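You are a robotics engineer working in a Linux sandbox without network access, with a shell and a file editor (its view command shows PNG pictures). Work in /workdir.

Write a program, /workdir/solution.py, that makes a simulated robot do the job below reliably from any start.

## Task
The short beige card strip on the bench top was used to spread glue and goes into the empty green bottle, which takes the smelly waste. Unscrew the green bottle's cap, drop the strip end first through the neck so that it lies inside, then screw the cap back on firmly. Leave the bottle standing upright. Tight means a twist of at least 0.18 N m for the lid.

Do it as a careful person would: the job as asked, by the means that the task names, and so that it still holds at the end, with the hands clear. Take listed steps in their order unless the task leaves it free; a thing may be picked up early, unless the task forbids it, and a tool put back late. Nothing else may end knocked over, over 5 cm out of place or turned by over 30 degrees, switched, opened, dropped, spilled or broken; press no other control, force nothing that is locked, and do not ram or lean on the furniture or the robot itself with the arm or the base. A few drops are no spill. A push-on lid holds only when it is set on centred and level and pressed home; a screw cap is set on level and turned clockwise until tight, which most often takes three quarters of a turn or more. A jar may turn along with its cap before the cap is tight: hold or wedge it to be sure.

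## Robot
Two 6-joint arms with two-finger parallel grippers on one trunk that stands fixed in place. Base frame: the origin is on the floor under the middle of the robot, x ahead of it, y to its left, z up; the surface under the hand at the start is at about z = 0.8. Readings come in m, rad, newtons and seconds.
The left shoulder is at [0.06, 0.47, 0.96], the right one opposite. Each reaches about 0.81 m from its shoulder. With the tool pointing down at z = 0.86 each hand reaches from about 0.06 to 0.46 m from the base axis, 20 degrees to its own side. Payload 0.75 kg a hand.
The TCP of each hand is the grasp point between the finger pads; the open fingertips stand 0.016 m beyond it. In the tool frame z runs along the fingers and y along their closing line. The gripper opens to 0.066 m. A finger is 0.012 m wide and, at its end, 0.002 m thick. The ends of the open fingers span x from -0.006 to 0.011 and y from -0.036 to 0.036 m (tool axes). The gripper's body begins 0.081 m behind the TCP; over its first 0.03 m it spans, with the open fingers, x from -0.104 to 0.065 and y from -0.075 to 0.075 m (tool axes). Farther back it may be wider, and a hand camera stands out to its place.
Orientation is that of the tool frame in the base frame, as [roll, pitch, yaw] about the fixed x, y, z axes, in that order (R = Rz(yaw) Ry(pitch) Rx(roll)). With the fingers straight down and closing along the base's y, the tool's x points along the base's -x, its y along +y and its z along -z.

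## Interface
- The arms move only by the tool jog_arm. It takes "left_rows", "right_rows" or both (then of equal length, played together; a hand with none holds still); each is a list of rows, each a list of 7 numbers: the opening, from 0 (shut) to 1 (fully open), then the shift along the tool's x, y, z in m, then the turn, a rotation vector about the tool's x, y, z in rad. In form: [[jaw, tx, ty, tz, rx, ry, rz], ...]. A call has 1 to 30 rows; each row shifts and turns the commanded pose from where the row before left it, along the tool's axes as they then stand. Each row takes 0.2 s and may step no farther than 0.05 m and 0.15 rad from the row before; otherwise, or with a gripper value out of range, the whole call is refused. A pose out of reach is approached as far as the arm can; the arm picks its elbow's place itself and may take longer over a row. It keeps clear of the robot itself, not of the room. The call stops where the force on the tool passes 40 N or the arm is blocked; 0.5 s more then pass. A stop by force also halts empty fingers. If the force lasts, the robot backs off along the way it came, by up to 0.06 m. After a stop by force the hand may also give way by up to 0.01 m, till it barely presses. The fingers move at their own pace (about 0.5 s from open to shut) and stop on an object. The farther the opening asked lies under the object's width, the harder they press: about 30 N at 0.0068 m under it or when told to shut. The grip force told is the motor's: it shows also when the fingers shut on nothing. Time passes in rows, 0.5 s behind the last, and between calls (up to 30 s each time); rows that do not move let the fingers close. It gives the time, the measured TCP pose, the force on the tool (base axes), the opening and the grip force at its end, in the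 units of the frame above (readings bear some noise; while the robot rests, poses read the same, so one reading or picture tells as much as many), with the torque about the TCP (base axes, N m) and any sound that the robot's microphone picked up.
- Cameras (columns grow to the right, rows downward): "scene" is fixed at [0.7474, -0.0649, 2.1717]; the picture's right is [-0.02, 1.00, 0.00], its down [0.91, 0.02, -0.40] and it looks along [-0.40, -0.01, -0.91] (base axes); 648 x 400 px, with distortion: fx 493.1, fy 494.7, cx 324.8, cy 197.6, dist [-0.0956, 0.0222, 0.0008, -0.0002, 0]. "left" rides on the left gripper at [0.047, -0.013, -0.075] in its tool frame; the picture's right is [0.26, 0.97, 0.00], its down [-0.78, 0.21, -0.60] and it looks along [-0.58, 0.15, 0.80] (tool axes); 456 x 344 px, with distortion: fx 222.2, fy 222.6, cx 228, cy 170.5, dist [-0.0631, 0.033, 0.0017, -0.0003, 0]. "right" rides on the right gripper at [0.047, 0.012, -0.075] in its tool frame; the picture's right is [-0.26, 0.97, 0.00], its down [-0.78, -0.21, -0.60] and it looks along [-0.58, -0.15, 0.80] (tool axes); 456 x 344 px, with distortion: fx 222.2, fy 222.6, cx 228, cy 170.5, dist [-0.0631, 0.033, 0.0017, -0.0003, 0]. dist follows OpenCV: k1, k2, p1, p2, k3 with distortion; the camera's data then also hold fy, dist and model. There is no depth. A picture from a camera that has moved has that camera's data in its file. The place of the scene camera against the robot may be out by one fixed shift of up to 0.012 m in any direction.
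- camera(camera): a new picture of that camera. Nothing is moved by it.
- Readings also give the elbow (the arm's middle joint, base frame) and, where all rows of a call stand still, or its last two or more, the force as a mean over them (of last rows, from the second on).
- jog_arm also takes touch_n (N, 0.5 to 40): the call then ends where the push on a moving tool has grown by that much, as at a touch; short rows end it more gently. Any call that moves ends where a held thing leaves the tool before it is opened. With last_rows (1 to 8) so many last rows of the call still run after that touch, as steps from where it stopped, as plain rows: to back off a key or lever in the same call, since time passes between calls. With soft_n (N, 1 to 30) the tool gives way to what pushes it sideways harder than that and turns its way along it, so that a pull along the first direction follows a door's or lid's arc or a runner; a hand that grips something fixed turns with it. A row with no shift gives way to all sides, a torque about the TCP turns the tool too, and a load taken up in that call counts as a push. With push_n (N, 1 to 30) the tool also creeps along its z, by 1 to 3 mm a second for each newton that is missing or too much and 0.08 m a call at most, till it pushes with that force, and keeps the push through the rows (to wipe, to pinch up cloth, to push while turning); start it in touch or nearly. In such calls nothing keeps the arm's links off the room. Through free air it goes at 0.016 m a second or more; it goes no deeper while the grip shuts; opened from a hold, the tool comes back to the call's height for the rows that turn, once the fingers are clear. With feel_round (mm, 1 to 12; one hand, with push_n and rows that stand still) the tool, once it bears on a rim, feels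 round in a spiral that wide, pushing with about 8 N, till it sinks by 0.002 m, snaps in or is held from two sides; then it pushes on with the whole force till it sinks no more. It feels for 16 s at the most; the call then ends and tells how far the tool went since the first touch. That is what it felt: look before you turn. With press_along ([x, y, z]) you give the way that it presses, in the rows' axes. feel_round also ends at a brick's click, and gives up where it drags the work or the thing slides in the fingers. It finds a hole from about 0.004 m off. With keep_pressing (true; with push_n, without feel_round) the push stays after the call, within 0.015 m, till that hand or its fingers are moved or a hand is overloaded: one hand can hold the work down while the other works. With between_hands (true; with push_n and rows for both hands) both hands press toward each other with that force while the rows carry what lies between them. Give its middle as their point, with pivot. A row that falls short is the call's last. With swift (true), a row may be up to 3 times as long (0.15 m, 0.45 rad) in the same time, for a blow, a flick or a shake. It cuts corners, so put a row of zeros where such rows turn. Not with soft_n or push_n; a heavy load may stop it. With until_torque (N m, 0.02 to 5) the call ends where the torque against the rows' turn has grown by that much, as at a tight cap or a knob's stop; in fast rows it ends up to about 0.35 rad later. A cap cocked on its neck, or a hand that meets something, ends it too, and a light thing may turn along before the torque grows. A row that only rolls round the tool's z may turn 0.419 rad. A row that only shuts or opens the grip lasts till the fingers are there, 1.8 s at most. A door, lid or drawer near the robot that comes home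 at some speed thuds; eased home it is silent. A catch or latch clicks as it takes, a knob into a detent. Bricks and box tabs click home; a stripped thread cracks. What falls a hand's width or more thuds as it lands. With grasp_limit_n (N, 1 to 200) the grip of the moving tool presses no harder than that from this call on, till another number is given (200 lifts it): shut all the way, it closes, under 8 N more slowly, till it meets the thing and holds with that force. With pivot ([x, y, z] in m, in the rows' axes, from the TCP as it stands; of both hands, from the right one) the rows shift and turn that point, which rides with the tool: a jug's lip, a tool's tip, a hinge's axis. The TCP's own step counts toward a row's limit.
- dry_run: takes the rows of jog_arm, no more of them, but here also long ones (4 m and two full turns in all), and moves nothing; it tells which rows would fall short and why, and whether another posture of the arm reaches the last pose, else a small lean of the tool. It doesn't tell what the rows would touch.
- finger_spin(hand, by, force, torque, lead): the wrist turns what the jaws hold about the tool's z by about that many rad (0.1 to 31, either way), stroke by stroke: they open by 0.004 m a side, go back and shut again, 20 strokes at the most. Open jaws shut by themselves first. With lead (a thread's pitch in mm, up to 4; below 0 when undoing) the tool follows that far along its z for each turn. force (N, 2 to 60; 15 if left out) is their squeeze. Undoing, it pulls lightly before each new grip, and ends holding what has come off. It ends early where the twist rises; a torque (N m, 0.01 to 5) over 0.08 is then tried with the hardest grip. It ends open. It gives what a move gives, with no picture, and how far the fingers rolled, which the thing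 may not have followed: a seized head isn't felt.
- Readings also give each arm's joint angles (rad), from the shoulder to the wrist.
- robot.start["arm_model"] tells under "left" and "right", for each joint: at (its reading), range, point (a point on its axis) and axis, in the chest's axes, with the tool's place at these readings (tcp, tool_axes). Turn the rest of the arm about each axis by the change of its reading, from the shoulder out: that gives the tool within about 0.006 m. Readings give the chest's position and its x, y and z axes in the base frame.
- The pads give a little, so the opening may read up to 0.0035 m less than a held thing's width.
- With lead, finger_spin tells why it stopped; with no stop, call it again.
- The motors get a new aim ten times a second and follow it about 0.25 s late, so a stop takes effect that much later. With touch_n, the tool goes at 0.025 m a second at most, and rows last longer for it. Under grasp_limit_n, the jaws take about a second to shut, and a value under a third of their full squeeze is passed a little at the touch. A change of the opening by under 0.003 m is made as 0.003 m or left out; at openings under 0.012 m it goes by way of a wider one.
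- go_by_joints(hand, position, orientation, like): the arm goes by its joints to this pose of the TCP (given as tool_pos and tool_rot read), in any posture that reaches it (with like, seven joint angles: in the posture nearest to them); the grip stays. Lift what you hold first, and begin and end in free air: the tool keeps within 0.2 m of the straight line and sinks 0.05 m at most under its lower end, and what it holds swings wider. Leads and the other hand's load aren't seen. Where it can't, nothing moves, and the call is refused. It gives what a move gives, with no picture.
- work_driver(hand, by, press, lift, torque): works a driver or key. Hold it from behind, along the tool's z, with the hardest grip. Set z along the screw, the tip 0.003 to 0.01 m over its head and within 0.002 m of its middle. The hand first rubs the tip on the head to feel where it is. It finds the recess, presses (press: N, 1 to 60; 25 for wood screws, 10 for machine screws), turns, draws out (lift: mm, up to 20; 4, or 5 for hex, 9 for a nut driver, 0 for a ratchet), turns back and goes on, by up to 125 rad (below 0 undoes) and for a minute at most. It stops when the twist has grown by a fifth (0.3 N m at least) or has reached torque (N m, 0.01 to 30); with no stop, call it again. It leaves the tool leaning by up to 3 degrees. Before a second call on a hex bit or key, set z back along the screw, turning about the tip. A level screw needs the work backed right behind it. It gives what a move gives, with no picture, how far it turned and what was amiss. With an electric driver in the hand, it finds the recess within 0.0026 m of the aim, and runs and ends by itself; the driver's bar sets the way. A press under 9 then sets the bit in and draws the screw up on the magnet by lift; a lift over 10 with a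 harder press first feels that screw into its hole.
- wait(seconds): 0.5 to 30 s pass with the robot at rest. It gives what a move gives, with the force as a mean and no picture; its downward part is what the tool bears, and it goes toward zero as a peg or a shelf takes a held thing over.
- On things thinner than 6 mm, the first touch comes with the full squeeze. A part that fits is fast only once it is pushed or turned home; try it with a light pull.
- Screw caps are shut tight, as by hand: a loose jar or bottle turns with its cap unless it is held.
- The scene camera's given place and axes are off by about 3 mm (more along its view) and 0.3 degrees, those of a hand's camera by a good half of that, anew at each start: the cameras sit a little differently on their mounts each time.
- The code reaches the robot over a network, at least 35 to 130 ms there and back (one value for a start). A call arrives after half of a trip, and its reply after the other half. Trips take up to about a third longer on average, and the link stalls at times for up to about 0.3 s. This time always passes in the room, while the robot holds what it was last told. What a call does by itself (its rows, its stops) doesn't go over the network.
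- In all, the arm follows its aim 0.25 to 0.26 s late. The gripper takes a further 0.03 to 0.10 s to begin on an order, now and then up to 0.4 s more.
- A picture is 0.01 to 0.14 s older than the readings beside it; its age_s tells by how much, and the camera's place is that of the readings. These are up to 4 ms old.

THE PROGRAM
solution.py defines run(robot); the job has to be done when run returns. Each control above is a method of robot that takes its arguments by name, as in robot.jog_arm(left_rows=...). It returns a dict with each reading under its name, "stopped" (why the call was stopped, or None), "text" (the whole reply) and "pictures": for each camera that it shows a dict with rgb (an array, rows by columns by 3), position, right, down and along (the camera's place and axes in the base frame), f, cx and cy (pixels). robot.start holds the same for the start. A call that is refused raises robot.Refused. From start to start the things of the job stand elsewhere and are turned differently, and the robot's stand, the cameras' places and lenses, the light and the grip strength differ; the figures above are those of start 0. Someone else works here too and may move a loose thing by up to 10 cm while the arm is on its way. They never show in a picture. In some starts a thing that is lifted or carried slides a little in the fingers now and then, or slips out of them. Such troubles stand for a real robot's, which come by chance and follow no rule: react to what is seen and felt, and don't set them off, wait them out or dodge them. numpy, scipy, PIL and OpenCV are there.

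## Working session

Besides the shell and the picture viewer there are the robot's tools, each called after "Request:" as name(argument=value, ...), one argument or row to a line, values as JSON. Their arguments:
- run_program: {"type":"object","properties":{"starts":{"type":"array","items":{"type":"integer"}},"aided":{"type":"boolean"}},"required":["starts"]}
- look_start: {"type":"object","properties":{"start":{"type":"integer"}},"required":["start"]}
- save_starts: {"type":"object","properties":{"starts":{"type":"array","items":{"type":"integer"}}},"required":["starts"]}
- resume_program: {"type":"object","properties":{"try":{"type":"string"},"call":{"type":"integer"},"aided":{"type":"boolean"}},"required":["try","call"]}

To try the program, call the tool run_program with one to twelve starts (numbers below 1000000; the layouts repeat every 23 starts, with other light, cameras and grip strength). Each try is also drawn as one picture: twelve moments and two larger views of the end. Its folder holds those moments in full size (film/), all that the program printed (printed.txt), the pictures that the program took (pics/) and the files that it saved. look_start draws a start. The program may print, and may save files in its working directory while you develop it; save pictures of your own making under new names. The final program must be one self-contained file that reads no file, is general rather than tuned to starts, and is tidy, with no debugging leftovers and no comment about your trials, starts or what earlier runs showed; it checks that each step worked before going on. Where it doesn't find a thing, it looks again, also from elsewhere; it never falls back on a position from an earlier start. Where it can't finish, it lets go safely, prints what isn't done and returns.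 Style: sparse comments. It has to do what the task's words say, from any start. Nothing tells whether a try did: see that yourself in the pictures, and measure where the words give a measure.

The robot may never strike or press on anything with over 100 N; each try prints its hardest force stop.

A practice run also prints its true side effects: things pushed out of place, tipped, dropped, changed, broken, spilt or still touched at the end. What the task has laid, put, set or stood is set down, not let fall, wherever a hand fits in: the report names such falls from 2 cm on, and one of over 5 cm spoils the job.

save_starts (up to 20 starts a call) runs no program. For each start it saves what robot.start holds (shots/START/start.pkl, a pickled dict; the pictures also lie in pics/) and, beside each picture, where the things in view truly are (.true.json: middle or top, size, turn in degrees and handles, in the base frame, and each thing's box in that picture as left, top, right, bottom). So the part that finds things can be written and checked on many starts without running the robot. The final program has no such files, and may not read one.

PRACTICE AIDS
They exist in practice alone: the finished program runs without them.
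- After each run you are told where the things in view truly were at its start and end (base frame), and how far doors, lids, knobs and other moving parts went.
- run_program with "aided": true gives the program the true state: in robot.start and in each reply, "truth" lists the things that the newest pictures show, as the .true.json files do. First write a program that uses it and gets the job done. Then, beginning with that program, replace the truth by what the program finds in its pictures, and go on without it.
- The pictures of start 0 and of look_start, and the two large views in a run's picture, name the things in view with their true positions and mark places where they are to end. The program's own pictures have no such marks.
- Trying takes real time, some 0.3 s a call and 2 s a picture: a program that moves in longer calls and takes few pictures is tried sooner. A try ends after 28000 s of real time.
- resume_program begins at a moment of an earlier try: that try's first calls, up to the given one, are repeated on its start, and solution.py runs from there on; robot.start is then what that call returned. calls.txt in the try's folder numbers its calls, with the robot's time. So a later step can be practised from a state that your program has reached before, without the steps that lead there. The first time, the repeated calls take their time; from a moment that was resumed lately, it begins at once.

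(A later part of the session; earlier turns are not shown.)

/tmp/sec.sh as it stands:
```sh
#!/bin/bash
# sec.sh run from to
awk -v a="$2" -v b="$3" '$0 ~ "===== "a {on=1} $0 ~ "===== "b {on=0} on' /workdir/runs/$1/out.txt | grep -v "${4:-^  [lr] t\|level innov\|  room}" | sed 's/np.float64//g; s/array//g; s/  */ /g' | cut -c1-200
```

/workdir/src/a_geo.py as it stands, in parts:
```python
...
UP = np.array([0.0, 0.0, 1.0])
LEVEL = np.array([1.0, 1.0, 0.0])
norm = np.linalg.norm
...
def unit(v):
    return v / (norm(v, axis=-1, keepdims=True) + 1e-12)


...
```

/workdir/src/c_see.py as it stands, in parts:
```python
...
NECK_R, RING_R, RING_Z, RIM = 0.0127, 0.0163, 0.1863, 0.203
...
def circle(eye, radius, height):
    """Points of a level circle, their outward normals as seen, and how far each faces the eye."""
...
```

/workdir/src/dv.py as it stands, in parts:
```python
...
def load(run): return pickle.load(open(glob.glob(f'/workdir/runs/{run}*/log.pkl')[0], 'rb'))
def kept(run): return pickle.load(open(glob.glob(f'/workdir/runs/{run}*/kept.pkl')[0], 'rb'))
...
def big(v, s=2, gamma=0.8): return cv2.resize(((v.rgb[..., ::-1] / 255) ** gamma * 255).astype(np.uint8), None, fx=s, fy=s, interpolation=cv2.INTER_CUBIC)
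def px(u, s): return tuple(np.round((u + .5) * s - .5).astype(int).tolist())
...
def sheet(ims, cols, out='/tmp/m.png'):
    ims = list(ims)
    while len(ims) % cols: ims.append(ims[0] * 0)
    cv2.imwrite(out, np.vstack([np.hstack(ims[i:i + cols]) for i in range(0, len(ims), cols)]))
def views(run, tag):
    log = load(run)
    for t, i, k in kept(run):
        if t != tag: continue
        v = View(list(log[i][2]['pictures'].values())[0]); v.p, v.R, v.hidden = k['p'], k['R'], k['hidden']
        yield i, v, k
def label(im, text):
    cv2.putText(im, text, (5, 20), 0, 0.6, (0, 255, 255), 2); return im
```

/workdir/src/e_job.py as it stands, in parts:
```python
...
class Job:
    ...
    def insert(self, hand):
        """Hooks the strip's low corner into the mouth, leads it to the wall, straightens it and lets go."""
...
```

View /tmp/m.png

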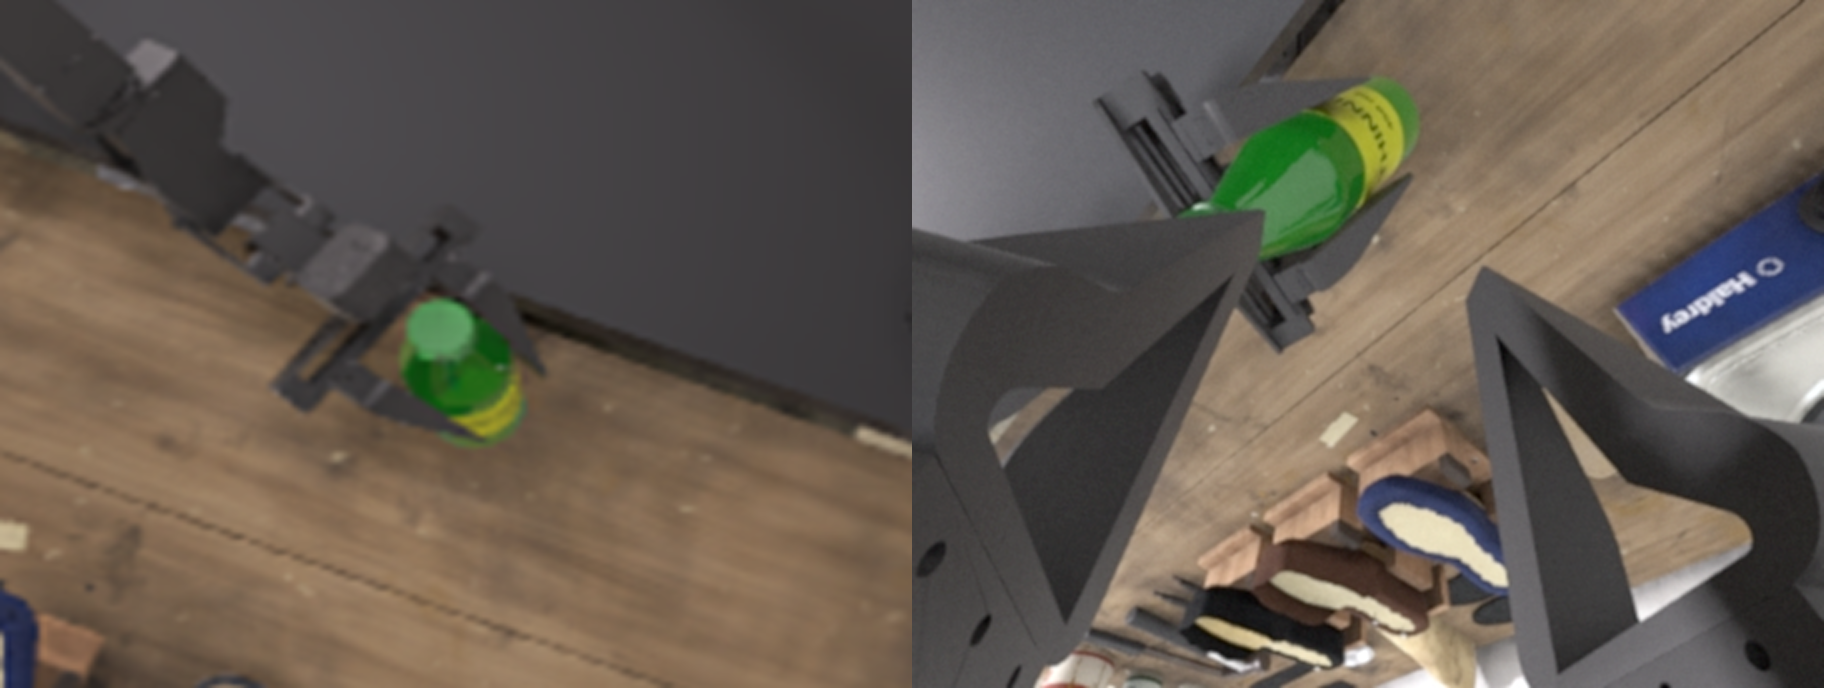

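```bash
cd /workdir; for r in 24 25 28 45; do echo "#### $r"; grep -B14 -A6 'held thing left' runs/033_start$r/out.txt | grep -v 'level innov\|fits\|^Setback' | sed 's/np.float64//g; s/array//g; s/  */ /g; s/ lid .*//' | cut -c1-150; done
```

```text
#### 24
 r t166 [0.2583 0.0894 1.059 ] err [ 1.1 -1.5 -2.9] [-0.4 0.1 0.1] F [ -3.7 -19.6 -3.6] gap 0.0177 q [ 1.5 0.4 1.3 -1. 1. -2.5]
 #84 pic right tle [0.315, 0.15, 0.902] -158 0 rip [0.264, 0.095, 1.04] 139 88
held strip [ 0.3 -0.3 -1.3] [ 0.4 -9.6 0. ] 0.59
bottle [0.3436 0.1625 0.8 ] 0.45 [0.3241 0.1489 0.8015] [0.3236 0.1496 1.0045] [-0.2 -0.1 0. ] [0.21 0.92] 99
 r t168 [0.3041 0.1512 1.0597] err [-2.2 1.6 -0.5] [-0.2 0.1 0.1] F [ -3.1 -19.7 -3.5] gap 0.0177 q [ 1.4 0.7 0.8 -0.8 1. -2.7]
 #86 pic right tle [0.315, 0.15, 0.902] -158 0 rip [0.31, 0.156, 1.041] 140 89
held strip [-0.1 -0.5 -0.4] [ 0.3 -9.5 0. ] 0.39
===== drop_strip 1
 r t170 [0.2921 0.1352 1.1217] err [ 0.2 -0.1 2. ] [ 0.4 -0.1 0.2] F [ 0.8 -3.7 -9.2] gap 0.0177 q [ 1.4 0.7 0.7 -0.8 1.2 -2.8]
 room [0.03 0.03 0.03 0.03]
SOUND heard: thud
STOP stopped in row 14 (right hand): the held thing left the tool; the commanded pose is now the measured one
 r t175 [ 0.4067 -0.0357 1.0529] err [ 71.5 303.7 162.3] [-90.3 -22.5 99.7] F [-0.5 -0.6 -0.3] gap 0.0 q [ 1.1 0.3 1.5 -0.9 0.9 -0.9]
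===== drop_strip 2
 room [0.03 0.03 0.03 0.03]
 r t181 [ 0.2688 -0.4534 1.1312] err [-1.2 -3.4 1.2] [ 1.2 -1.3 0.2] F [10. 2. 7.2] gap 0.0 q [ 0.1 -0.5 1.8 -0. 1.8 0.1]
 #90 pic scene tle [0.315, 0.15, 0.902] -158 0 rip [0.43, -0.022, 0.801] -67 0
scene bottle [0.328 0.161 0.8 ] 1.0
 #91 pic scene tle [0.315, 0.15, 0.902] -158 0 rip [0.43, -0.022, 0.801] -67 0
#### 25
neck 0.87
 r t161 [0.2791 0.1592 1.0464] err [1. 0.4 0.1] [-0.5 -0.3 0.1] F [ 2.5 25.8 0.6] gap 0.0174 q [ 1.4 0.6 1.1 -1.1 0.8 -2.5]
 r t162 [0.2791 0.1584 1.046 ] err [ 1. -0.4 -0.4] [ 0.3 0.2 -0.3] F [ 2.5 22. -0.7] gap 0.0174 q [ 1.4 0.6 1.1 -1.1 0.8 -2.5]
 r t164 [0.2784 0.1592 1.0509] err [0.3 0.4 4.5] [ 0.5 -0. 0.1] F [ 1.7 15.8 -3.3] gap 0.0174 q [ 1.4 0.6 1.1 -1.1 0.8 -2.5]
 r t165 [0.2779 0.1577 1.0448] err [-0.2 -1.1 -1.6] [-0.2 -0. 0.2] F [ 0.6 -1.5 4.2] gap 0.0174 q [ 1.4 0.6 1.1 -1.1 0.8 -2.5]
 r t166 [0.2781 0.1592 1.046 ] err [ 0. 0.4 -0.4] [-0. 0.1 -0. ] F [ -0.8 -14.2 -0.4] gap 0.0174 q [ 1.4 0.6 1.1 -1.1 0.8 -2.5]
 r t168 [0.2784 0.1588 1.0382] err [0.3 0. 0.8] [-0. -0.3 -0.1] F [0.4 1.1 5.8] gap 0.0174 q [ 1.4 0.6 1.1 -1.1 0.8 -2.4]
CORNER (0.004, -0.004) [ 3.6 -3.1 0.3]
 r t169 [0.2728 0.1623 1.0376] err [ 0.4 -0.5 1.2] [ 0.2 0.1 -0.1] F [ -1.4 -20.3 -1.1] gap 0.0174 q [ 1.4 0.6 1.1 -1.1 0.8 -2.4]
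CORNER (0.011, -0.005) [10.4 -3.8 -0.1]
 #92 pic right tle [0.298, 0.161, 0.902] -39 1 rip [0.292, 0.171, 1.023] -34 91
held strip [ 0.8 0.4 -4.5] [ 0.1 3.6 -0. ] 0.97
SOUND heard: thud
STOP stopped in row 4 (right hand): the held thing left the tool; the commanded pose is now the measured one
 r t171 [0.2766 0.1559 1.0322] err [-1.6 0.5 -2.7] [-1.9 -2.1 -0.1] F [ -1.9 -12.9 -4.8] gap 0.0 q [ 1.4 0.6 1.1 -1. 0.7 -2.4]
===== drop_strip 1
 r grip 0.066 0.0661 0.1 [0.2771 0.156 1.0337]
 r t176 [0.2647 0.1368 1.1047] err [-0.9 -2.8 11. ] [1. 0.2 0.1] F [ 0.8 3. -7.9] gap 0.0661 q [ 1.4 0.5 1.1 -0.9 0.8 -2.5]
 room [0.03 0.03 0.03 0.03]
 r t186 [ 0.2683 -0.4502 1.1301] err [-1.7 -0.2 0.1] [ 0.6 -0.6 -0.2] F [9.7 3.4 6.4] gap 0.0661 q [ 0.1 -0.5 1.8 -0. 1.8 0.1]
 #98 pic scene tle [0.391, 0.226, 0.83] -41 91 rip [0.352, 0.191, 0.801] 127 0
#### 28
held strip [ 0.3 -0.1 -1.8] [-0. -1.9 0. ] 0.69
neck 0.42
 r t178 [0.2753 0.1589 1.051 ] err [ 0.1 0.8 -0.5] [ 0. 0.1 -0. ] F [ 3.7 36.9 3.3] gap 0.0175 q [ 1.4 0.7 0.8 -0.9 1. -2.7]
 r t180 [0.2757 0.1582 1.044 ] err [0.5 0.1 1.5] [ 0.1 -0.1 -0.2] F [ 3.9 35. 3.6] gap 0.0175 q [ 1.4 0.7 0.8 -0.9 1. -2.6]
CORNER (0.004, -0.004) [ 3.7 -2.4 0.5]
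 r t182 [0.2705 0.1607 1.0406] err [ 1. -1.4 -0.9] [ 0.1 -0.1 -0.2] F [ -3.4 -26.5 -4.6] gap 0.0175 q [ 1.5 0.7 0.8 -0.9 1. -2.6]
CORNER (0.011, -0.005) [ 9.3 -5.8 -0.5]
 #95 pic right tle [0.295, 0.166, 0.902] -70 1 rip [0.288, 0.177, 1.026] -27 93
held strip [ 0.6 0.3 -3.4] [-0.2 6.8 0. ] 0.72
 r t184 [0.2742 0.1516 1.0401] err [0.6 0.2 0.8] [ 0. -0. -0.1] F [ 3.5 25.2 2.7] gap 0.0177 q [ 1.4 0.6 1. -0.7 0.8 -2.5]
CORNER (0.012, -0.007, 0.25) [11.6 -6.2 0.5]
SOUND heard: thud
STOP stopped in row 6 (right hand): the held thing left the tool; the commanded pose is now the measured one
 r t187 [0.2827 0.1455 1.0324] err [ 0.7 -0. -1.1] [-0.2 0. 0.3] F [ -2.2 -12.3 -3.1] gap 0.0 q [ 1.3 0.6 1.1 -0.5 0.6 -2.5]
===== drop_strip 1
 r grip 0.066 0.0658 0.0 [0.2833 0.1456 1.0332]
 r t191 [0.2691 0.1266 1.1029] err [-2.8 -2.6 9.7] [ 0.7 -0. 0.6] F [ 0.4 2.6 -8.4] gap 0.0658 q [ 1.3 0.5 1. -0.4 0.8 -2.6]
 room [0.03 0.03 0.03 0.03]
 r t200 [ 0.2672 -0.4505 1.1269] err [-2.8 -0.5 -3.1] [ 1.1 -0.8 -0.3] F [11.4 2.4 8.3] gap 0.0658 q [ 0.1 -0.5 1.8 -0. 1.8 0.1]
 #102 pic scene tle [0.294, 0.166, 0.901] -71 0 rip [0.26, 0.101, 0.801] -142 0
--
neck 0.38
 r t250 [0.2748 0.1577 1.0489] err [-0.2 0.6 0.3] [0.1 0.2 0. ] F [ 3.4 35.5 5. ] gap 0.0175 q [ 1.4 0.7 0.8 -0.9 1. -2.7]
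 r t252 [0.275 0.1565 1.0397] err [-0. -0.6 0.2] [ 0.1 0.2 -0.1] F [ 3.9 35.6 3.7] gap 0.0175 q [ 1.4 0.7 0.8 -0.9 0.9 -2.6]
CORNER (0.004, -0.004) [ 3.8 -3.9 -0.5]
 r t254 [0.2698 0.1607 1.0385] err [ 0.5 -0.4 -0. ] [ 0. -0.4 -0.2] F [ -2.6 -30.4 -5.1] gap 0.0175 q [ 1.5 0.7 0.8 -0.9 1. -2.6]
CORNER (0.011, -0.005) [10.1 -4.9 0.1]
 #130 pic right tle [0.294, 0.167, 0.902] -71 1 rip [0.287, 0.178, 1.027] 151 93
held strip [ 0.8 -0.5 -3.3] [ 0.3 -10.2 0. ] 0.66
 r t256 [0.28 0.1602 1.0398] err [-0. 0.1 0.7] [-0.1 -0. 0.3] F [ 4.9 33.6 4.3] gap 0.0175 q [ 1.4 0.7 0.9 -0.7 0.8 -2.6]
CORNER (0.012, -0.007, 0.25) [12. -6.4 0. ]
 r t258 [0.2894 0.155 1.0408] err [1. 0.7 7.8] [ 0.7 -0.2 -0.2] F [ 5.8 28.3 4.9] gap 0.0175 q [ 1.3 0.6 1. -0.5 0.7 -2.6]
CORNER (0.012, -0.012, 0) [11.7 -4.1 1.7]
SOUND heard: thud
STOP stopped in row 4 (right hand): the held thing left the tool; the commanded pose is now the measured one
 r t260 [0.291 0.1525 1.0312] err [ 0.2 -0.1 6.2] [ 0.1 -0.2 0.1] F [ -1.7 -12.5 -4.1] gap 0.0 q [ 1.3 0.6 1. -0.5 0.6 -2.6]
===== drop_strip 2
 r grip 0.066 0.066 0.0 [0.2915 0.1525 1.0316]
 r t264 [0.2792 0.1337 1.1009] err [-0.8 -2.5 9.3] [ 1.1 -0.1 0.6] F [-0.1 -0.7 -9.4] gap 0.066 q [ 1.3 0.5 1. -0.4 0.7 -2.6]
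 room [0.03 0.03 0.03 0.03]
 r t273 [ 0.2649 -0.4498 1.1315] err [-5.1 0.2 1.5] [ 0.6 -0.4 -0.2] F [10.9 3.1 7.7] gap 0.066 q [ 0.2 -0.5 1.8 -0. 1.8 0.2]
 #138 pic scene tle [0.294, 0.166, 0.901] -71 0 rip [0.352, 0.236, 0.801] -120 180
#### 45
 r t161 [0.2733 0.1441 1.0526] err [0.9 1.4 2.2] [0.1 0. 0.1] F [0.8 4.5 6.2] gap 0.0174 q [ 1.4 0.5 1.2 -1.1 0.8 -2.4]
 r t162 [0.2714 0.1437 1.0517] err [-0.9 1. 1.3] [ 0. -0.3 0.2] F [ 3.3 23.8 -0.1] gap 0.0174 q [ 1.4 0.5 1.2 -1.1 0.8 -2.3]
 r t163 [0.2712 0.1428 1.0506] err [-1.2 0. 0.2] [ 0.3 0.2 -0. ] F [ 2.4 22.6 0.5] gap 0.0174 q [ 1.4 0.5 1.2 -1.1 0.7 -2.3]
 r t164 [0.2724 0.1425 1.0503] err [ 0. -0.3 -0.1] [-0.1 0.3 0.1] F [ -3.2 -22.5 -3.9] gap 0.0174 q [ 1.4 0.5 1.2 -1.1 0.7 -2.4]
 r t166 [0.2732 0.1437 1.0417] err [0.8 0.9 0.3] [-0. -0.3 -0.4] F [-0.4 5. 5.9] gap 0.0174 q [ 1.4 0.5 1.2 -1.1 0.7 -2.3]
CORNER (0.004, -0.004) [ 3.6 -3.6 1.3]
 r t167 [0.2662 0.1463 1.0401] err [-0.4 -0.5 -0.3] [ 0.2 -0.1 0.3] F [ -0.7 -14.1 0.8] gap 0.0174 q [ 1.4 0.5 1.2 -1.2 0.7 -2.3]
CORNER (0.011, -0.005) [11.1 -5.2 -0.5]
 #91 pic right tle [0.293, 0.139, 0.902] -48 2 rip [0.285, 0.148, 1.022] -34 90
held strip [-0. -0.3 0.1] [0.4 2.5 0. ] 0.97
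 r t169 [0.2742 0.1412 1.0434] err [-0.4 -0. 3. ] [0.4 0.1 0.1] F [ 2.8 20.7 0.6] gap 0.0177 q [ 1.4 0.5 1.3 -1. 0.6 -2.2]
CORNER (0.012, -0.007, 0.25) [12.6 -3.9 -0.1]
SOUND heard: thud
STOP stopped in row 6 (right hand): the held thing left the tool; the commanded pose is now the measured one
 r t172 [0.2834 0.1356 1.0318] err [ 0.1 0.5 -2.5] [-0.1 0. -0.4] F [1.2 4.1 3. ] gap 0.0 q [ 1.3 0.5 1.4 -0.8 0.4 -2.2]
===== drop_strip 1
 r grip 0.066 0.066 0.0 [0.2848 0.1348 1.0317]
 r t176 [0.2714 0.1167 1.1019] err [-1.9 -1.8 10.2] [0.8 0.2 0.5] F [ 1.2 -1.7 -8.9] gap 0.066 q [ 1.3 0.3 1.3 -0.7 0.6 -2.4]
 room [0.03 0.03 0.03 0.03]
 r t186 [ 0.2696 -0.4494 1.1302] err [-0.4 0.6 0.2] [ 0.7 -0.7 0. ] F [9.5 0.8 8. ] gap 0.066 q [ 0.1 -0.5 1.8 -0. 1.8 0.1]
 #98 pic scene tle [0.295, 0.137, 0.901] -48 0 rip [0.357, 0.241, 0.801] 51 0
```

```bash
cd /workdir; for r in 25 28 45 24 44; do echo "#### $r"; grep -A3 'pic \(right\|left\)' runs/033_start$r/out.txt | grep -B3 'held strip' | grep 'pic\|fits\|held' | sed 's/np.float64//g; s/array//g; s/  */ /g; s/ lid .*//' | paste - - - | cut -c1-230; grep '^plan' runs/033_start$r/out.txt | sed 's/np.float64//g; s/array//g' | sed -n 2p; done; cat > /tmp/ld.py <<'E'
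import sys; sys.path.insert(0,'/workdir/src')
from dv import *
ims=[]
for run in sys.argv[1:]:
    run,_,lim=run.partition(':')
    for n,(i,v,k) in enumerate(x for x in views(run,'load') if x[2]['name']=='strip'):
        if lim and n>=int(lim): break
        im=big(v,3)
        for u,g in zip(k['uv'],k['good']): cv2.circle(im,px(u,3),1,(255,0,255) if g else (0,0,255),-1)
        ims.append(label(im[60:560,450:900].copy(),run[4:]+' %d'%i))
sheet(ims,4)
E
python3 /tmp/ld.py 033_start45:4 033_start28:4 033_start25:4
```

```text
#### 25
 #80 pic right tle [0.299, 0.158, 0.901] -39 0 rip [0.229, 0.076, 1.058] -34 91	 fits [((0.2), (0.76)), ((6.2), (0.46)), ((-5.8), (0.81))]	held strip [ 0.5 0.1 -2.5] [ 0.7 -5.8 0. ] 0.81
 #82 pic right tle [0.299, 0.158, 0.901] -39 0 rip [0.258, 0.112, 1.045] -34 91	 fits [((-3.2), (0.86)), ((6.5), (0.37)), ((-3.3), (0.86))]	held strip [ 0.5 0.2 -3.2] [ 0.3 -3.2 0. ] 0.86
 #84 pic right tle [0.299, 0.158, 0.901] -39 0 rip [0.298, 0.17, 1.043] -35 91	 fits [((-0.0), (0.84)), ((3.5), (0.4)), ((-7.1), (0.71))]	held strip [ 0.7 0.6 -3.5] [ 0.2 -0. -0. ] 0.84
 #92 pic right tle [0.298, 0.161, 0.902] -39 1 rip [0.292, 0.171, 1.023] -34 91	 fits [((3.6), (0.97)), ((9.5), (0.5)), ((-8.8), (0.83))]	held strip [ 0.8 0.4 -4.5] [ 0.1 3.6 -0. ] 0.97
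plan 0.2 ('right', ([0.44, 0.9 , 0.  ]), (0.0), 0.52) [0.297 0.165 0.8  ] [0.297 0.165 0.8  ]
#### 28
 #86 pic right tle [0.295, 0.165, 0.901] -70 0 rip [0.226, 0.088, 1.063] -26 94	 fits [((-3.0), (0.59)), ((1.3), (0.6)), ((-7.8), (0.68))]	held strip [ 0.2 -0.2 -1. ] [ 0. -7.8 0. ] 0.68
 #89 pic right tle [0.295, 0.165, 0.901] -70 0 rip [0.255, 0.121, 1.047] -28 93	 fits [((-4.5), (0.62)), ((1.5), (0.57)), ((-8.5), (0.71))]	held strip [ 0.1 -0.3 -0.6] [ 0. -8.5 0. ] 0.71
 #91 pic right tle [0.295, 0.165, 0.901] -70 0 rip [0.294, 0.18, 1.05] -27 93	 fits [((-1.9), (0.69)), ((-1.8), (0.66)), ((-2.2), (0.66))]	held strip [ 0.3 -0.1 -1.8] [-0. -1.9 0. ] 0.69
 #95 pic right tle [0.295, 0.166, 0.902] -70 1 rip [0.288, 0.177, 1.026] -27 93	 fits [((0.4), (0.66)), ((6.8), (0.72)), ((-8.4), (0.64))]	held strip [ 0.6 0.3 -3.4] [-0.2 6.8 0. ] 0.72
 #122 pic right tle [0.294, 0.166, 0.901] -71 0 rip [0.231, 0.094, 1.064] 152 93	 fits [((-1.2), (0.21)), ((2.7), (0.18)), ((-9.0), (0.58))]	held strip [ 1. -0. -3.7] [ 0.1 -9. 0. ] 0.58
 #124 pic right tle [0.294, 0.166, 0.901] -71 0 rip [0.253, 0.12, 1.046] 150 92	 fits [((-2.9), (0.26)), ((3.5), (0.26)), ((-9.5), (0.61))]	held strip [ 0.9 -0.2 -3.5] [ 0.2 -9.5 0. ] 0.61
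 #126 pic right tle [0.294, 0.166, 0.901] -71 0 rip [0.294, 0.18, 1.05] 151 92	 fits [((1.2), (0.28)), ((1.5), (0.32)), ((-3.1), (0.61))]	held strip [ 1.1 0.1 -4.8] [ 0. -3.1 0. ] 0.61
 #130 pic right tle [0.294, 0.167, 0.902] -71 1 rip [0.287, 0.178, 1.027] 151 93	 fits [((1.3), (0.39)), ((9.3), (0.61)), ((-10.2), (0.66))]	held strip [ 0.8 -0.5 -3.3] [ 0.3 -10.2 0. ] 0.66
 #160 pic left tle [0.294, 0.166, 0.901] -71 0 rip [0.214, 0.231, 1.056] 49 88	 fits [((4.1), (1.0)), ((8.8), (0.81)), ((-1.4), (0.67))]	held strip [ 0.2 -1.7 3.7] [0.2 4.1 0. ] 1.0
 #162 pic left tle [0.294, 0.166, 0.901] -71 0 rip [0.233, 0.202, 1.041] 48 89	 fits [((3.4), (0.81)), ((8.1), (0.84)), ((-4.8), (0.74))]	held strip [ 0.1 -0.5 1.2] [-0.1 8.1 0. ] 0.84
 #164 pic left tle [0.294, 0.166, 0.901] -71 0 rip [0.287, 0.164, 1.045] 48 88	 fits [((4.4), (0.94)), ((4.5), (0.94)), ((4.3), (0.94))]	held strip [-0.3 -1.1 5. ] [0.3 4.4 0. ] 0.94
 #169 pic left tle [0.292, 0.164, 0.902] -71 1 rip [0.283, 0.154, 1.025] 48 88	 fits [((4.5), (0.88)), ((4.7), (0.9)), ((4.5), (0.88))]	held strip [-0.4 -1.1 4.9] [ 0.3 4.7 -0. ] 0.9
 #173 pic left tle [0.294, 0.166, 0.902] -71 0 rip [0.292, 0.165, 1.009] -32 88	 fits [((4.7), (0.86)), ((4.7), (0.86)), ((-3.4), (0.93))]	held strip [-1.5 0.3 5.3] [ 0.1 -3.4 0. ] 0.93
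plan 0.5 ('right', ([-0.19,  0.98,  0.  ]), (0.0), 0.66) [0.296 0.164 0.8  ] [0.296 0.164 0.8  ]
#### 45
 #80 pic right tle [0.296, 0.137, 0.901] -48 0 rip [0.227, 0.05, 1.054] -34 90	 fits [((0.6), (0.86)), ((0.7), (0.88)), ((-1.1), (0.92))]	held strip [ 0.4 0.2 -0.9] [ 0.2 -1.1 0. ] 0.92
 #82 pic right tle [0.296, 0.137, 0.901] -48 0 rip [0.25, 0.085, 1.041] -36 90	 fits [((1.1), (0.84)), ((1.3), (0.84)), ((-6.1), (0.81))]	held strip [ 0.3 -0.1 -1.6] [0.3 1.1 0. ] 0.84
 #84 pic right tle [0.296, 0.137, 0.901] -48 0 rip [0.292, 0.143, 1.043] -35 90	 fits [((2.5), (0.91)), ((2.6), (0.91)), ((2.4), (0.91))]	held strip [-0. 0.2 -0.2] [0.5 2.5 0. ] 0.91
 #91 pic right tle [0.293, 0.139, 0.902] -48 2 rip [0.285, 0.148, 1.022] -34 90	 fits [((2.5), (0.97)), ((2.5), (0.97)), ((2.4), (0.97))]	held strip [-0. -0.3 0.1] [0.4 2.5 0. ] 0.97
 #119 pic left tle [0.295, 0.137, 0.901] -48 0 rip [0.195, 0.207, 1.058] -137 93	 fits [((6.0), (1.0)), ((6.1), (1.0)), ((-4.9), (0.73))]	held strip [ 0.3 -0.1 -0.7] [0. 6. 0.] 1.0
 #121 pic left tle [0.295, 0.137, 0.901] -48 0 rip [0.235, 0.179, 1.044] -137 93	 fits [((6.0), (1.0)), ((6.0), (0.97)), ((-6.4), (0.82))]	held strip [ 0.2 0.1 -1.3] [0. 6. 0.] 1.0
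 #123 pic left tle [0.295, 0.137, 0.901] -48 0 rip [0.286, 0.131, 1.049] -137 93	 fits [((5.6), (0.94)), ((5.7), (0.94)), ((-4.5), (0.79))]	held strip [ 0.1 -0.1 -1. ] [-0.6 5.6 -0. ] 0.94
 #129 pic left tle [0.295, 0.136, 0.902] -48 0 rip [0.286, 0.128, 1.025] -136 93	 fits [((5.6), (0.94)), ((5.7), (0.94)), ((-5.7), (0.85))]	held strip [ 0.2 0.3 -1.2] [-0.2 5.6 -0. ] 0.94
 #133 pic left tle [0.295, 0.137, 0.901] -48 0 rip [0.295, 0.137, 1.01] 133 93	 fits [((0.9), (0.91)), ((5.7), (0.97)), ((-6.9), (0.79))]	held strip [ 0. 0. -0.8] [-0.2 5.7 0. ] 0.97
plan 0.0 ('right', ([-0.01,  1.  ,  0.  ]), (0.0), 0.52) [0.295 0.145 0.8  ] [0.295 0.145 0.8  ]
#### 24
 #82 pic right tle [0.315, 0.15, 0.902] -158 0 rip [0.242, 0.064, 1.056] 140 89	 fits [((-5.4), (0.44)), ((2.7), (0.83)), ((-7.3), (0.45))]	held strip [-1. -0.2 4.8] [ 0.4 2.7 -0. ] 0.83
 #84 pic right tle [0.315, 0.15, 0.902] -158 0 rip [0.264, 0.095, 1.04] 139 88	 fits [((-7.5), (0.5)), ((-0.7), (0.44)), ((-9.6), (0.59))]	held strip [ 0.3 -0.3 -1.3] [ 0.4 -9.6 0. ] 0.59
 #86 pic right tle [0.315, 0.15, 0.902] -158 0 rip [0.31, 0.156, 1.041] 140 89	 fits [((-2.2), (0.13)), ((0.5), (0.08)), ((-9.5), (0.39))]	held strip [-0.1 -0.5 -0.4] [ 0.3 -9.5 0. ] 0.39
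 #112 pic right tle [0.315, 0.15, 0.902] -158 0 rip [0.246, 0.077, 1.06] 151 94	 fits [((-0.9), (0.65)), ((-0.7), (0.65)), ((-1.3), (0.47))]	held strip [-0.4 -1.3 1.7] [-0.2 -0.9 -0. ] 0.65
 #114 pic right tle [0.315, 0.15, 0.902] -158 0 rip [0.267, 0.097, 1.041] 149 93	 fits [((-1.3), (0.33)), ((2.8), (0.78)), ((-3.9), (0.26))]	held strip [-0.9 -0.9 4.9] [ 0.9 2.8 -0. ] 0.78
 #116 pic right tle [0.315, 0.15, 0.902] -158 0 rip [0.307, 0.153, 1.052] 150 94	 fits [((-3.4), (0.32)), ((6.1), (0.18)), ((-4.4), (0.54))]	held strip [ 0. -1.2 -1.2] [ 0.1 -4.4 0. ] 0.54
 #121 pic right tle [0.314, 0.151, 0.902] -158 1 rip [0.305, 0.157, 1.021] 150 93	 fits [((-2.2), (0.47)), ((2.7), (1.0)), ((-3.7), (0.45))]	held strip [-1. -1.5 4.8] [ 1. 2.7 -0. ] 1.0
 #125 pic right tle [0.315, 0.15, 0.901] -158 0 rip [0.312, 0.148, 1.011] -141 95	 fits [((-0.4), (0.45)), ((4.1), (1.0)), ((-2.7), (0.48))]	held strip [-0.8 -1.1 4.4] [ 0.6 4.1 -0. ] 1.0
plan 1.7 ('right', ([ 0.55, -0.83, -0.  ]), (0.45), 0.66) [0.326 0.151 0.8  ] [0.326 0.151 0.8  ]
#### 44
 #95 pic left tle [0.295, 0.079, 0.901] 93 0 rip [0.213, 0.148, 1.065] -136 90	 fits [((2.6), (0.83)), ((2.6), (0.83)), ((-7.9), (0.75))]	held strip [-0.2 1.8 -4.3] [-0.4 2.6 0. ] 0.83
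 #98 pic left tle [0.295, 0.079, 0.901] 93 0 rip [0.241, 0.123, 1.046] -136 90	 fits [((2.2), (0.74)), ((2.3), (0.74)), ((-6.9), (0.67))]	held strip [ 0.4 -0.4 -3.4] [-0.6 2.2 -0. ] 0.74
 #100 pic left tle [0.295, 0.079, 0.901] 93 0 rip [0.288, 0.073, 1.05] -136 90	 fits [((2.0), (0.63)), ((2.1), (0.63)), ((-10.2), (0.78))]	held strip [ 0.3 0.5 -1.6] [ -0.7 -10.2 -0. ] 0.78
 #104 pic left tle [0.294, 0.076, 0.902] 93 2 rip [0.288, 0.06, 1.029] -136 90	 fits [((2.2), (0.92)), ((2.2), (0.92)), ((-3.0), (0.76))]	held strip [-0.1 1.8 -4.1] [-0.8 2.2 -0. ] 0.92
 #108 pic left tle [0.305, 0.07, 0.903] 92 7 rip [0.303, 0.073, 1.016] 135 152	 fits [((-0.3), (0.14)), ((4.6), (0.08)), ((-5.8), (0.09))]	held strip [ 0.1 0.3 -1.3] [ 0.1 -0.3 0. ] 0.14
plan 4.0 ('left', ([ 0.57, -0.82, -0.  ]), (0.0), 0.52) [0.282 0.079 0.8  ] [0.282 0.079 0.8  ]
```

View /tmp/m.png

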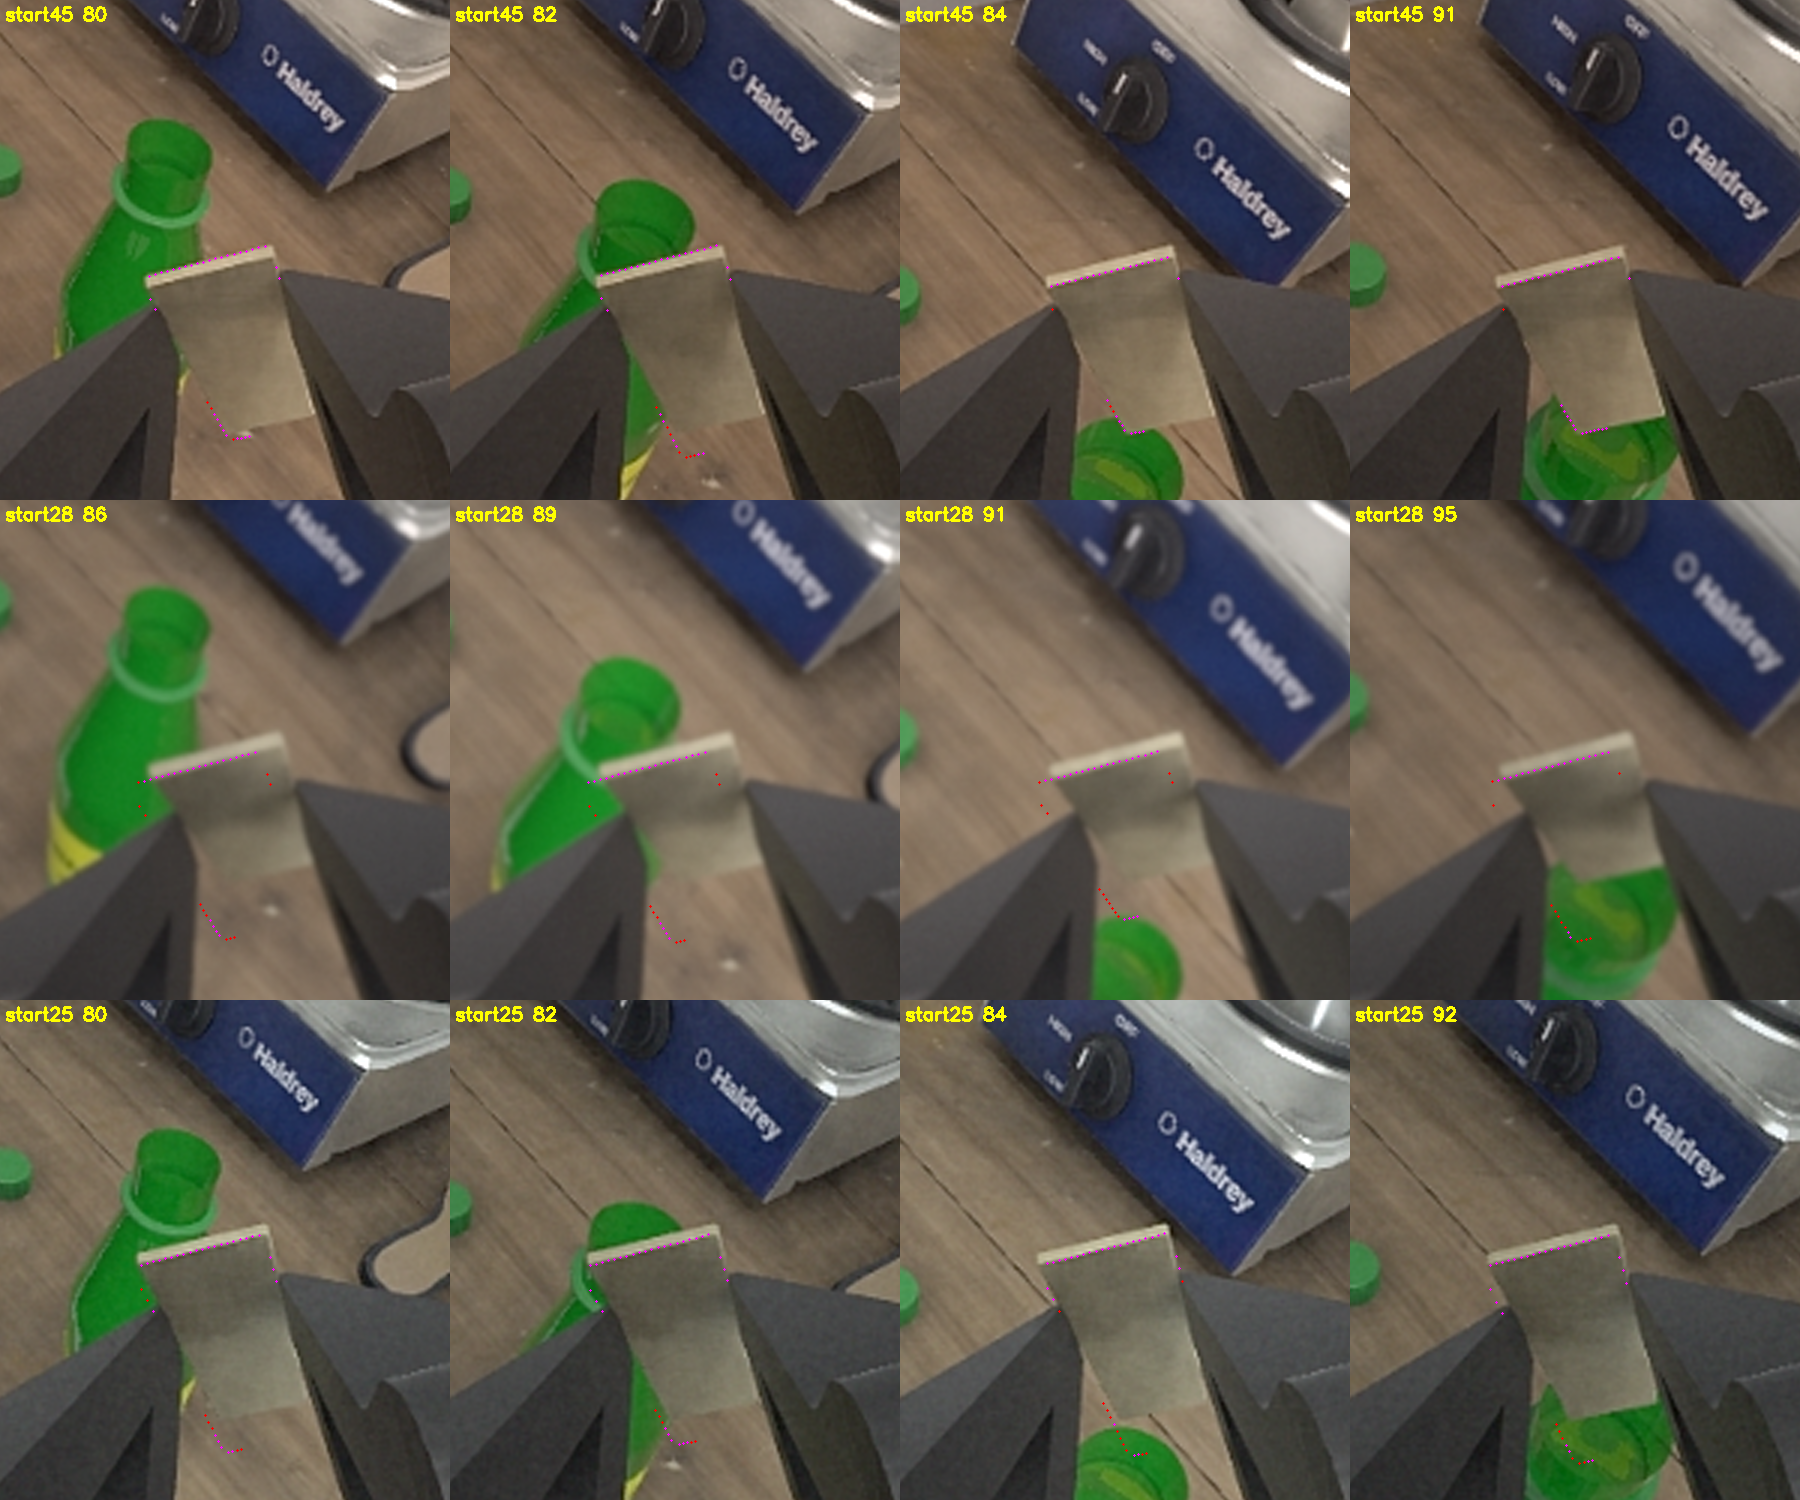

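```bash
cd /workdir; cat > /tmp/t12.py <<'E'
import sys,re,os; sys.path.insert(0,'/workdir/src')
from dv import *
from e_job import *
def T(o,name): return next((t for t in o.get('truth',[]) if t['name']==name),None)
for d in sorted(glob.glob('/workdir/runs/02[67]*')+glob.glob('/workdir/runs/033*')):
    run=os.path.basename(d); log=load(run+'/..'[:0]) if 0 else pickle.load(open(d+'/log.pkl','rb')); K=pickle.load(open(d+'/kept.pkl','rb'))
    strips={i for t,i,k in K if t=='load' and k['name']=='strip'}
    out=[]
    for t,i,k in K:
        if t=='bottle' and i in strips:
            b=T(log[i][2],'thinner bottle')
            if not b or b['tilt']>0: continue
            mouth=k['foot']+RIM*k['axes'][:,2]; true=np.r_[b['centre'][:2],1.003]
            p,R=k['pose']; ahead=unit(R[:,2]*LEVEL); across=np.cross(ahead,UP)
            # height-corrected along the line of sight
            e=mouth-true
            out.append('%s#%d d%.0f a%+.1f f%+.1f z%+.1f'%(k['side'][0],i,norm(k['p']-mouth)*1e3,e@across*1e3,e@ahead*1e3,e[2]*1e3))
    print(run,' | '.join(out))
E
python3 /tmp/t12.py; /tmp/sec.sh 033_start45 'drop_strip 0' 'drop_strip 1' 'fits' | sed -n '/#80/,/#84/p' | cut -c1-170
```

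```text
026_start12 r#104 d217 a-1.8 f-5.8 z+1.1 | r#106 d192 a-2.2 f-4.5 z+0.1 | r#110 d135 a-3.2 f-5.4 z+0.0
026_start20 r#75 d225 a-0.4 f+1.8 z+1.4 | r#77 d189 a-0.8 f+2.9 z+1.0 | r#81 d139 a-1.3 f+3.6 z+0.0
027_start11 r#90 d224 a-9.7 f-3.7 z+2.3 | r#92 d190 a-9.8 f-1.5 z+0.7 | r#98 d141 a-9.6 f-2.6 z-0.1
027_start13 r#102 d238 a+4.1 f+7.4 z-0.3 | r#104 d187 a+4.3 f+7.2 z+0.2 | r#107 d138 a+4.1 f+6.8 z-0.1
027_start21 l#160 d230 a-6.3 f-9.5 z+1.7 | l#162 d185 a-6.7 f-10.2 z+2.2 | l#166 d140 a-7.0 f-8.9 z+0.1
027_start6 r#156 d219 a+1.3 f-1.2 z+3.5 | r#159 d188 a+1.2 f+1.9 z+0.5 | r#163 d136 a+1.9 f-1.1 z-0.0
027_start7 r#114 d220 a-10.5 f+0.3 z+0.2 | r#116 d189 a-10.7 f-0.0 z+0.3 | r#120 d137 a-11.0 f-0.8 z+0.0
027_start8 l#99 d223 a+0.1 f-1.5 z+2.8 | l#102 d187 a+0.6 f+0.1 z+1.2 | l#105 d141 a-0.1 f-0.7 z+0.0
033_start23 r#81 d226 a+7.1 f-7.5 z+1.7 | r#83 d188 a+6.7 f-6.5 z+1.7
033_start24 r#82 d220 a+4.9 f+7.0 z+0.5 | r#84 d184 a+4.8 f+7.1 z+1.5 | r#112 d217 a+5.3 f+6.0 z-0.0 | r#114 d182 a+5.3 f+5.9 z+0.7
033_start25 r#80 d226 a-3.8 f+2.1 z+3.5 | r#82 d187 a-4.3 f+5.0 z+1.0
033_start27 r#67 d228 a-1.2 f-4.0 z-1.3 | r#69 d186 a-1.1 f-4.6 z-0.4
033_start28 r#86 d224 a+3.9 f-0.6 z+2.4 | r#89 d182 a+4.3 f-0.3 z+2.2 | r#122 d214 a+5.0 f-2.0 z+2.7 | r#124 d179 a+5.1 f-1.3 z+2.0 | l#160 d217 a+2.3 f+1.0 z+3.1 | l#162 d188 a+2.3 f+0.4 z+3.3
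033_start31 l#132 d227 a-12.5 f-2.7 z+1.4 | l#134 d188 a-11.4 f-0.9 z+1.2
033_start37 r#77 d223 a+3.7 f-6.5 z+3.4 | r#79 d195 a+3.5 f-3.6 z+1.3
033_start40 l#163 d227 a+0.5 f+0.4 z+1.4 | l#165 d194 a+0.4 f+0.8 z+0.6
033_start41 r#80 d220 a+2.1 f-13.0 z+1.8 | r#82 d184 a+2.5 f-11.9 z+1.3
033_start44 l#95 d226 a+5.1 f-11.9 z+0.7 | l#98 d185 a+5.3 f-12.7 z+0.9
033_start45 r#80 d225 a-8.6 f+3.8 z+4.4 | r#82 d190 a-9.2 f+7.3 z+1.8 | l#119 d237 a-5.6 f-5.5 z+2.5 | l#121 d190 a-5.7 f-4.8 z+2.4
033_start6 
 #80 pic right tle [0.296, 0.137, 0.901] -48 0 rip [0.227, 0.05, 1.054] -34 90 lid [0.356, 0.334, 0.808] 149 0
right level innov [-0.9 -4.7 -4. ] [-0.5 0.1 0.2] chi 23 [-0.8 -0.1 0.5 1.5 -0.7 -1.7] [-4.3 7.2 0.8]
held strip [ 0.4 0.2 -0.9] [ 0.2 -1.1 0. ] 0.92
bottle [0.3167 0.1678 0.8 ] 0.52 [0.2941 0.1458 0.8044] [0.2935 0.1461 1.0074] [-0.1 -0.2 -0. ] [0.28 0.91] 124
 r t157 [0.2312 0.0838 1.0597] err [ 0.2 -0.9 -2.6] [-0.5 0.3 -0. ] F [ -2.1 -15.6 -2.6] gap 0.0174 q [ 1.5 0.3 1.5 -1.2 0.8 -2.2]
 #82 pic right tle [0.296, 0.137, 0.901] -48 0 rip [0.25, 0.085, 1.041] -36 90 lid [0.356, 0.334, 0.808] 149 0
held strip [ 0.3 -0.1 -1.6] [0.3 1.1 0. ] 0.84
bottle [0.3164 0.1625 0.8 ] 0.25 [0.2964 0.1471 0.8018] [0.2958 0.1487 1.0048] [-0.5 -0.2 0. ] [0.26 0.83] 70
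 r t159 [0.2732 0.1419 1.061 ] err [-0.1 -0.9 -1.3] [-0. 0.1 -0. ] F [ -1.8 -16.5 -2.7] gap 0.0174 q [ 1.4 0.5 1.2 -1.1 0.8 -2.4]
 #84 pic right tle [0.296, 0.137, 0.901] -48 0 rip [0.292, 0.143, 1.043] -35 90 lid [0.356, 0.334, 0.808] 149 0
```

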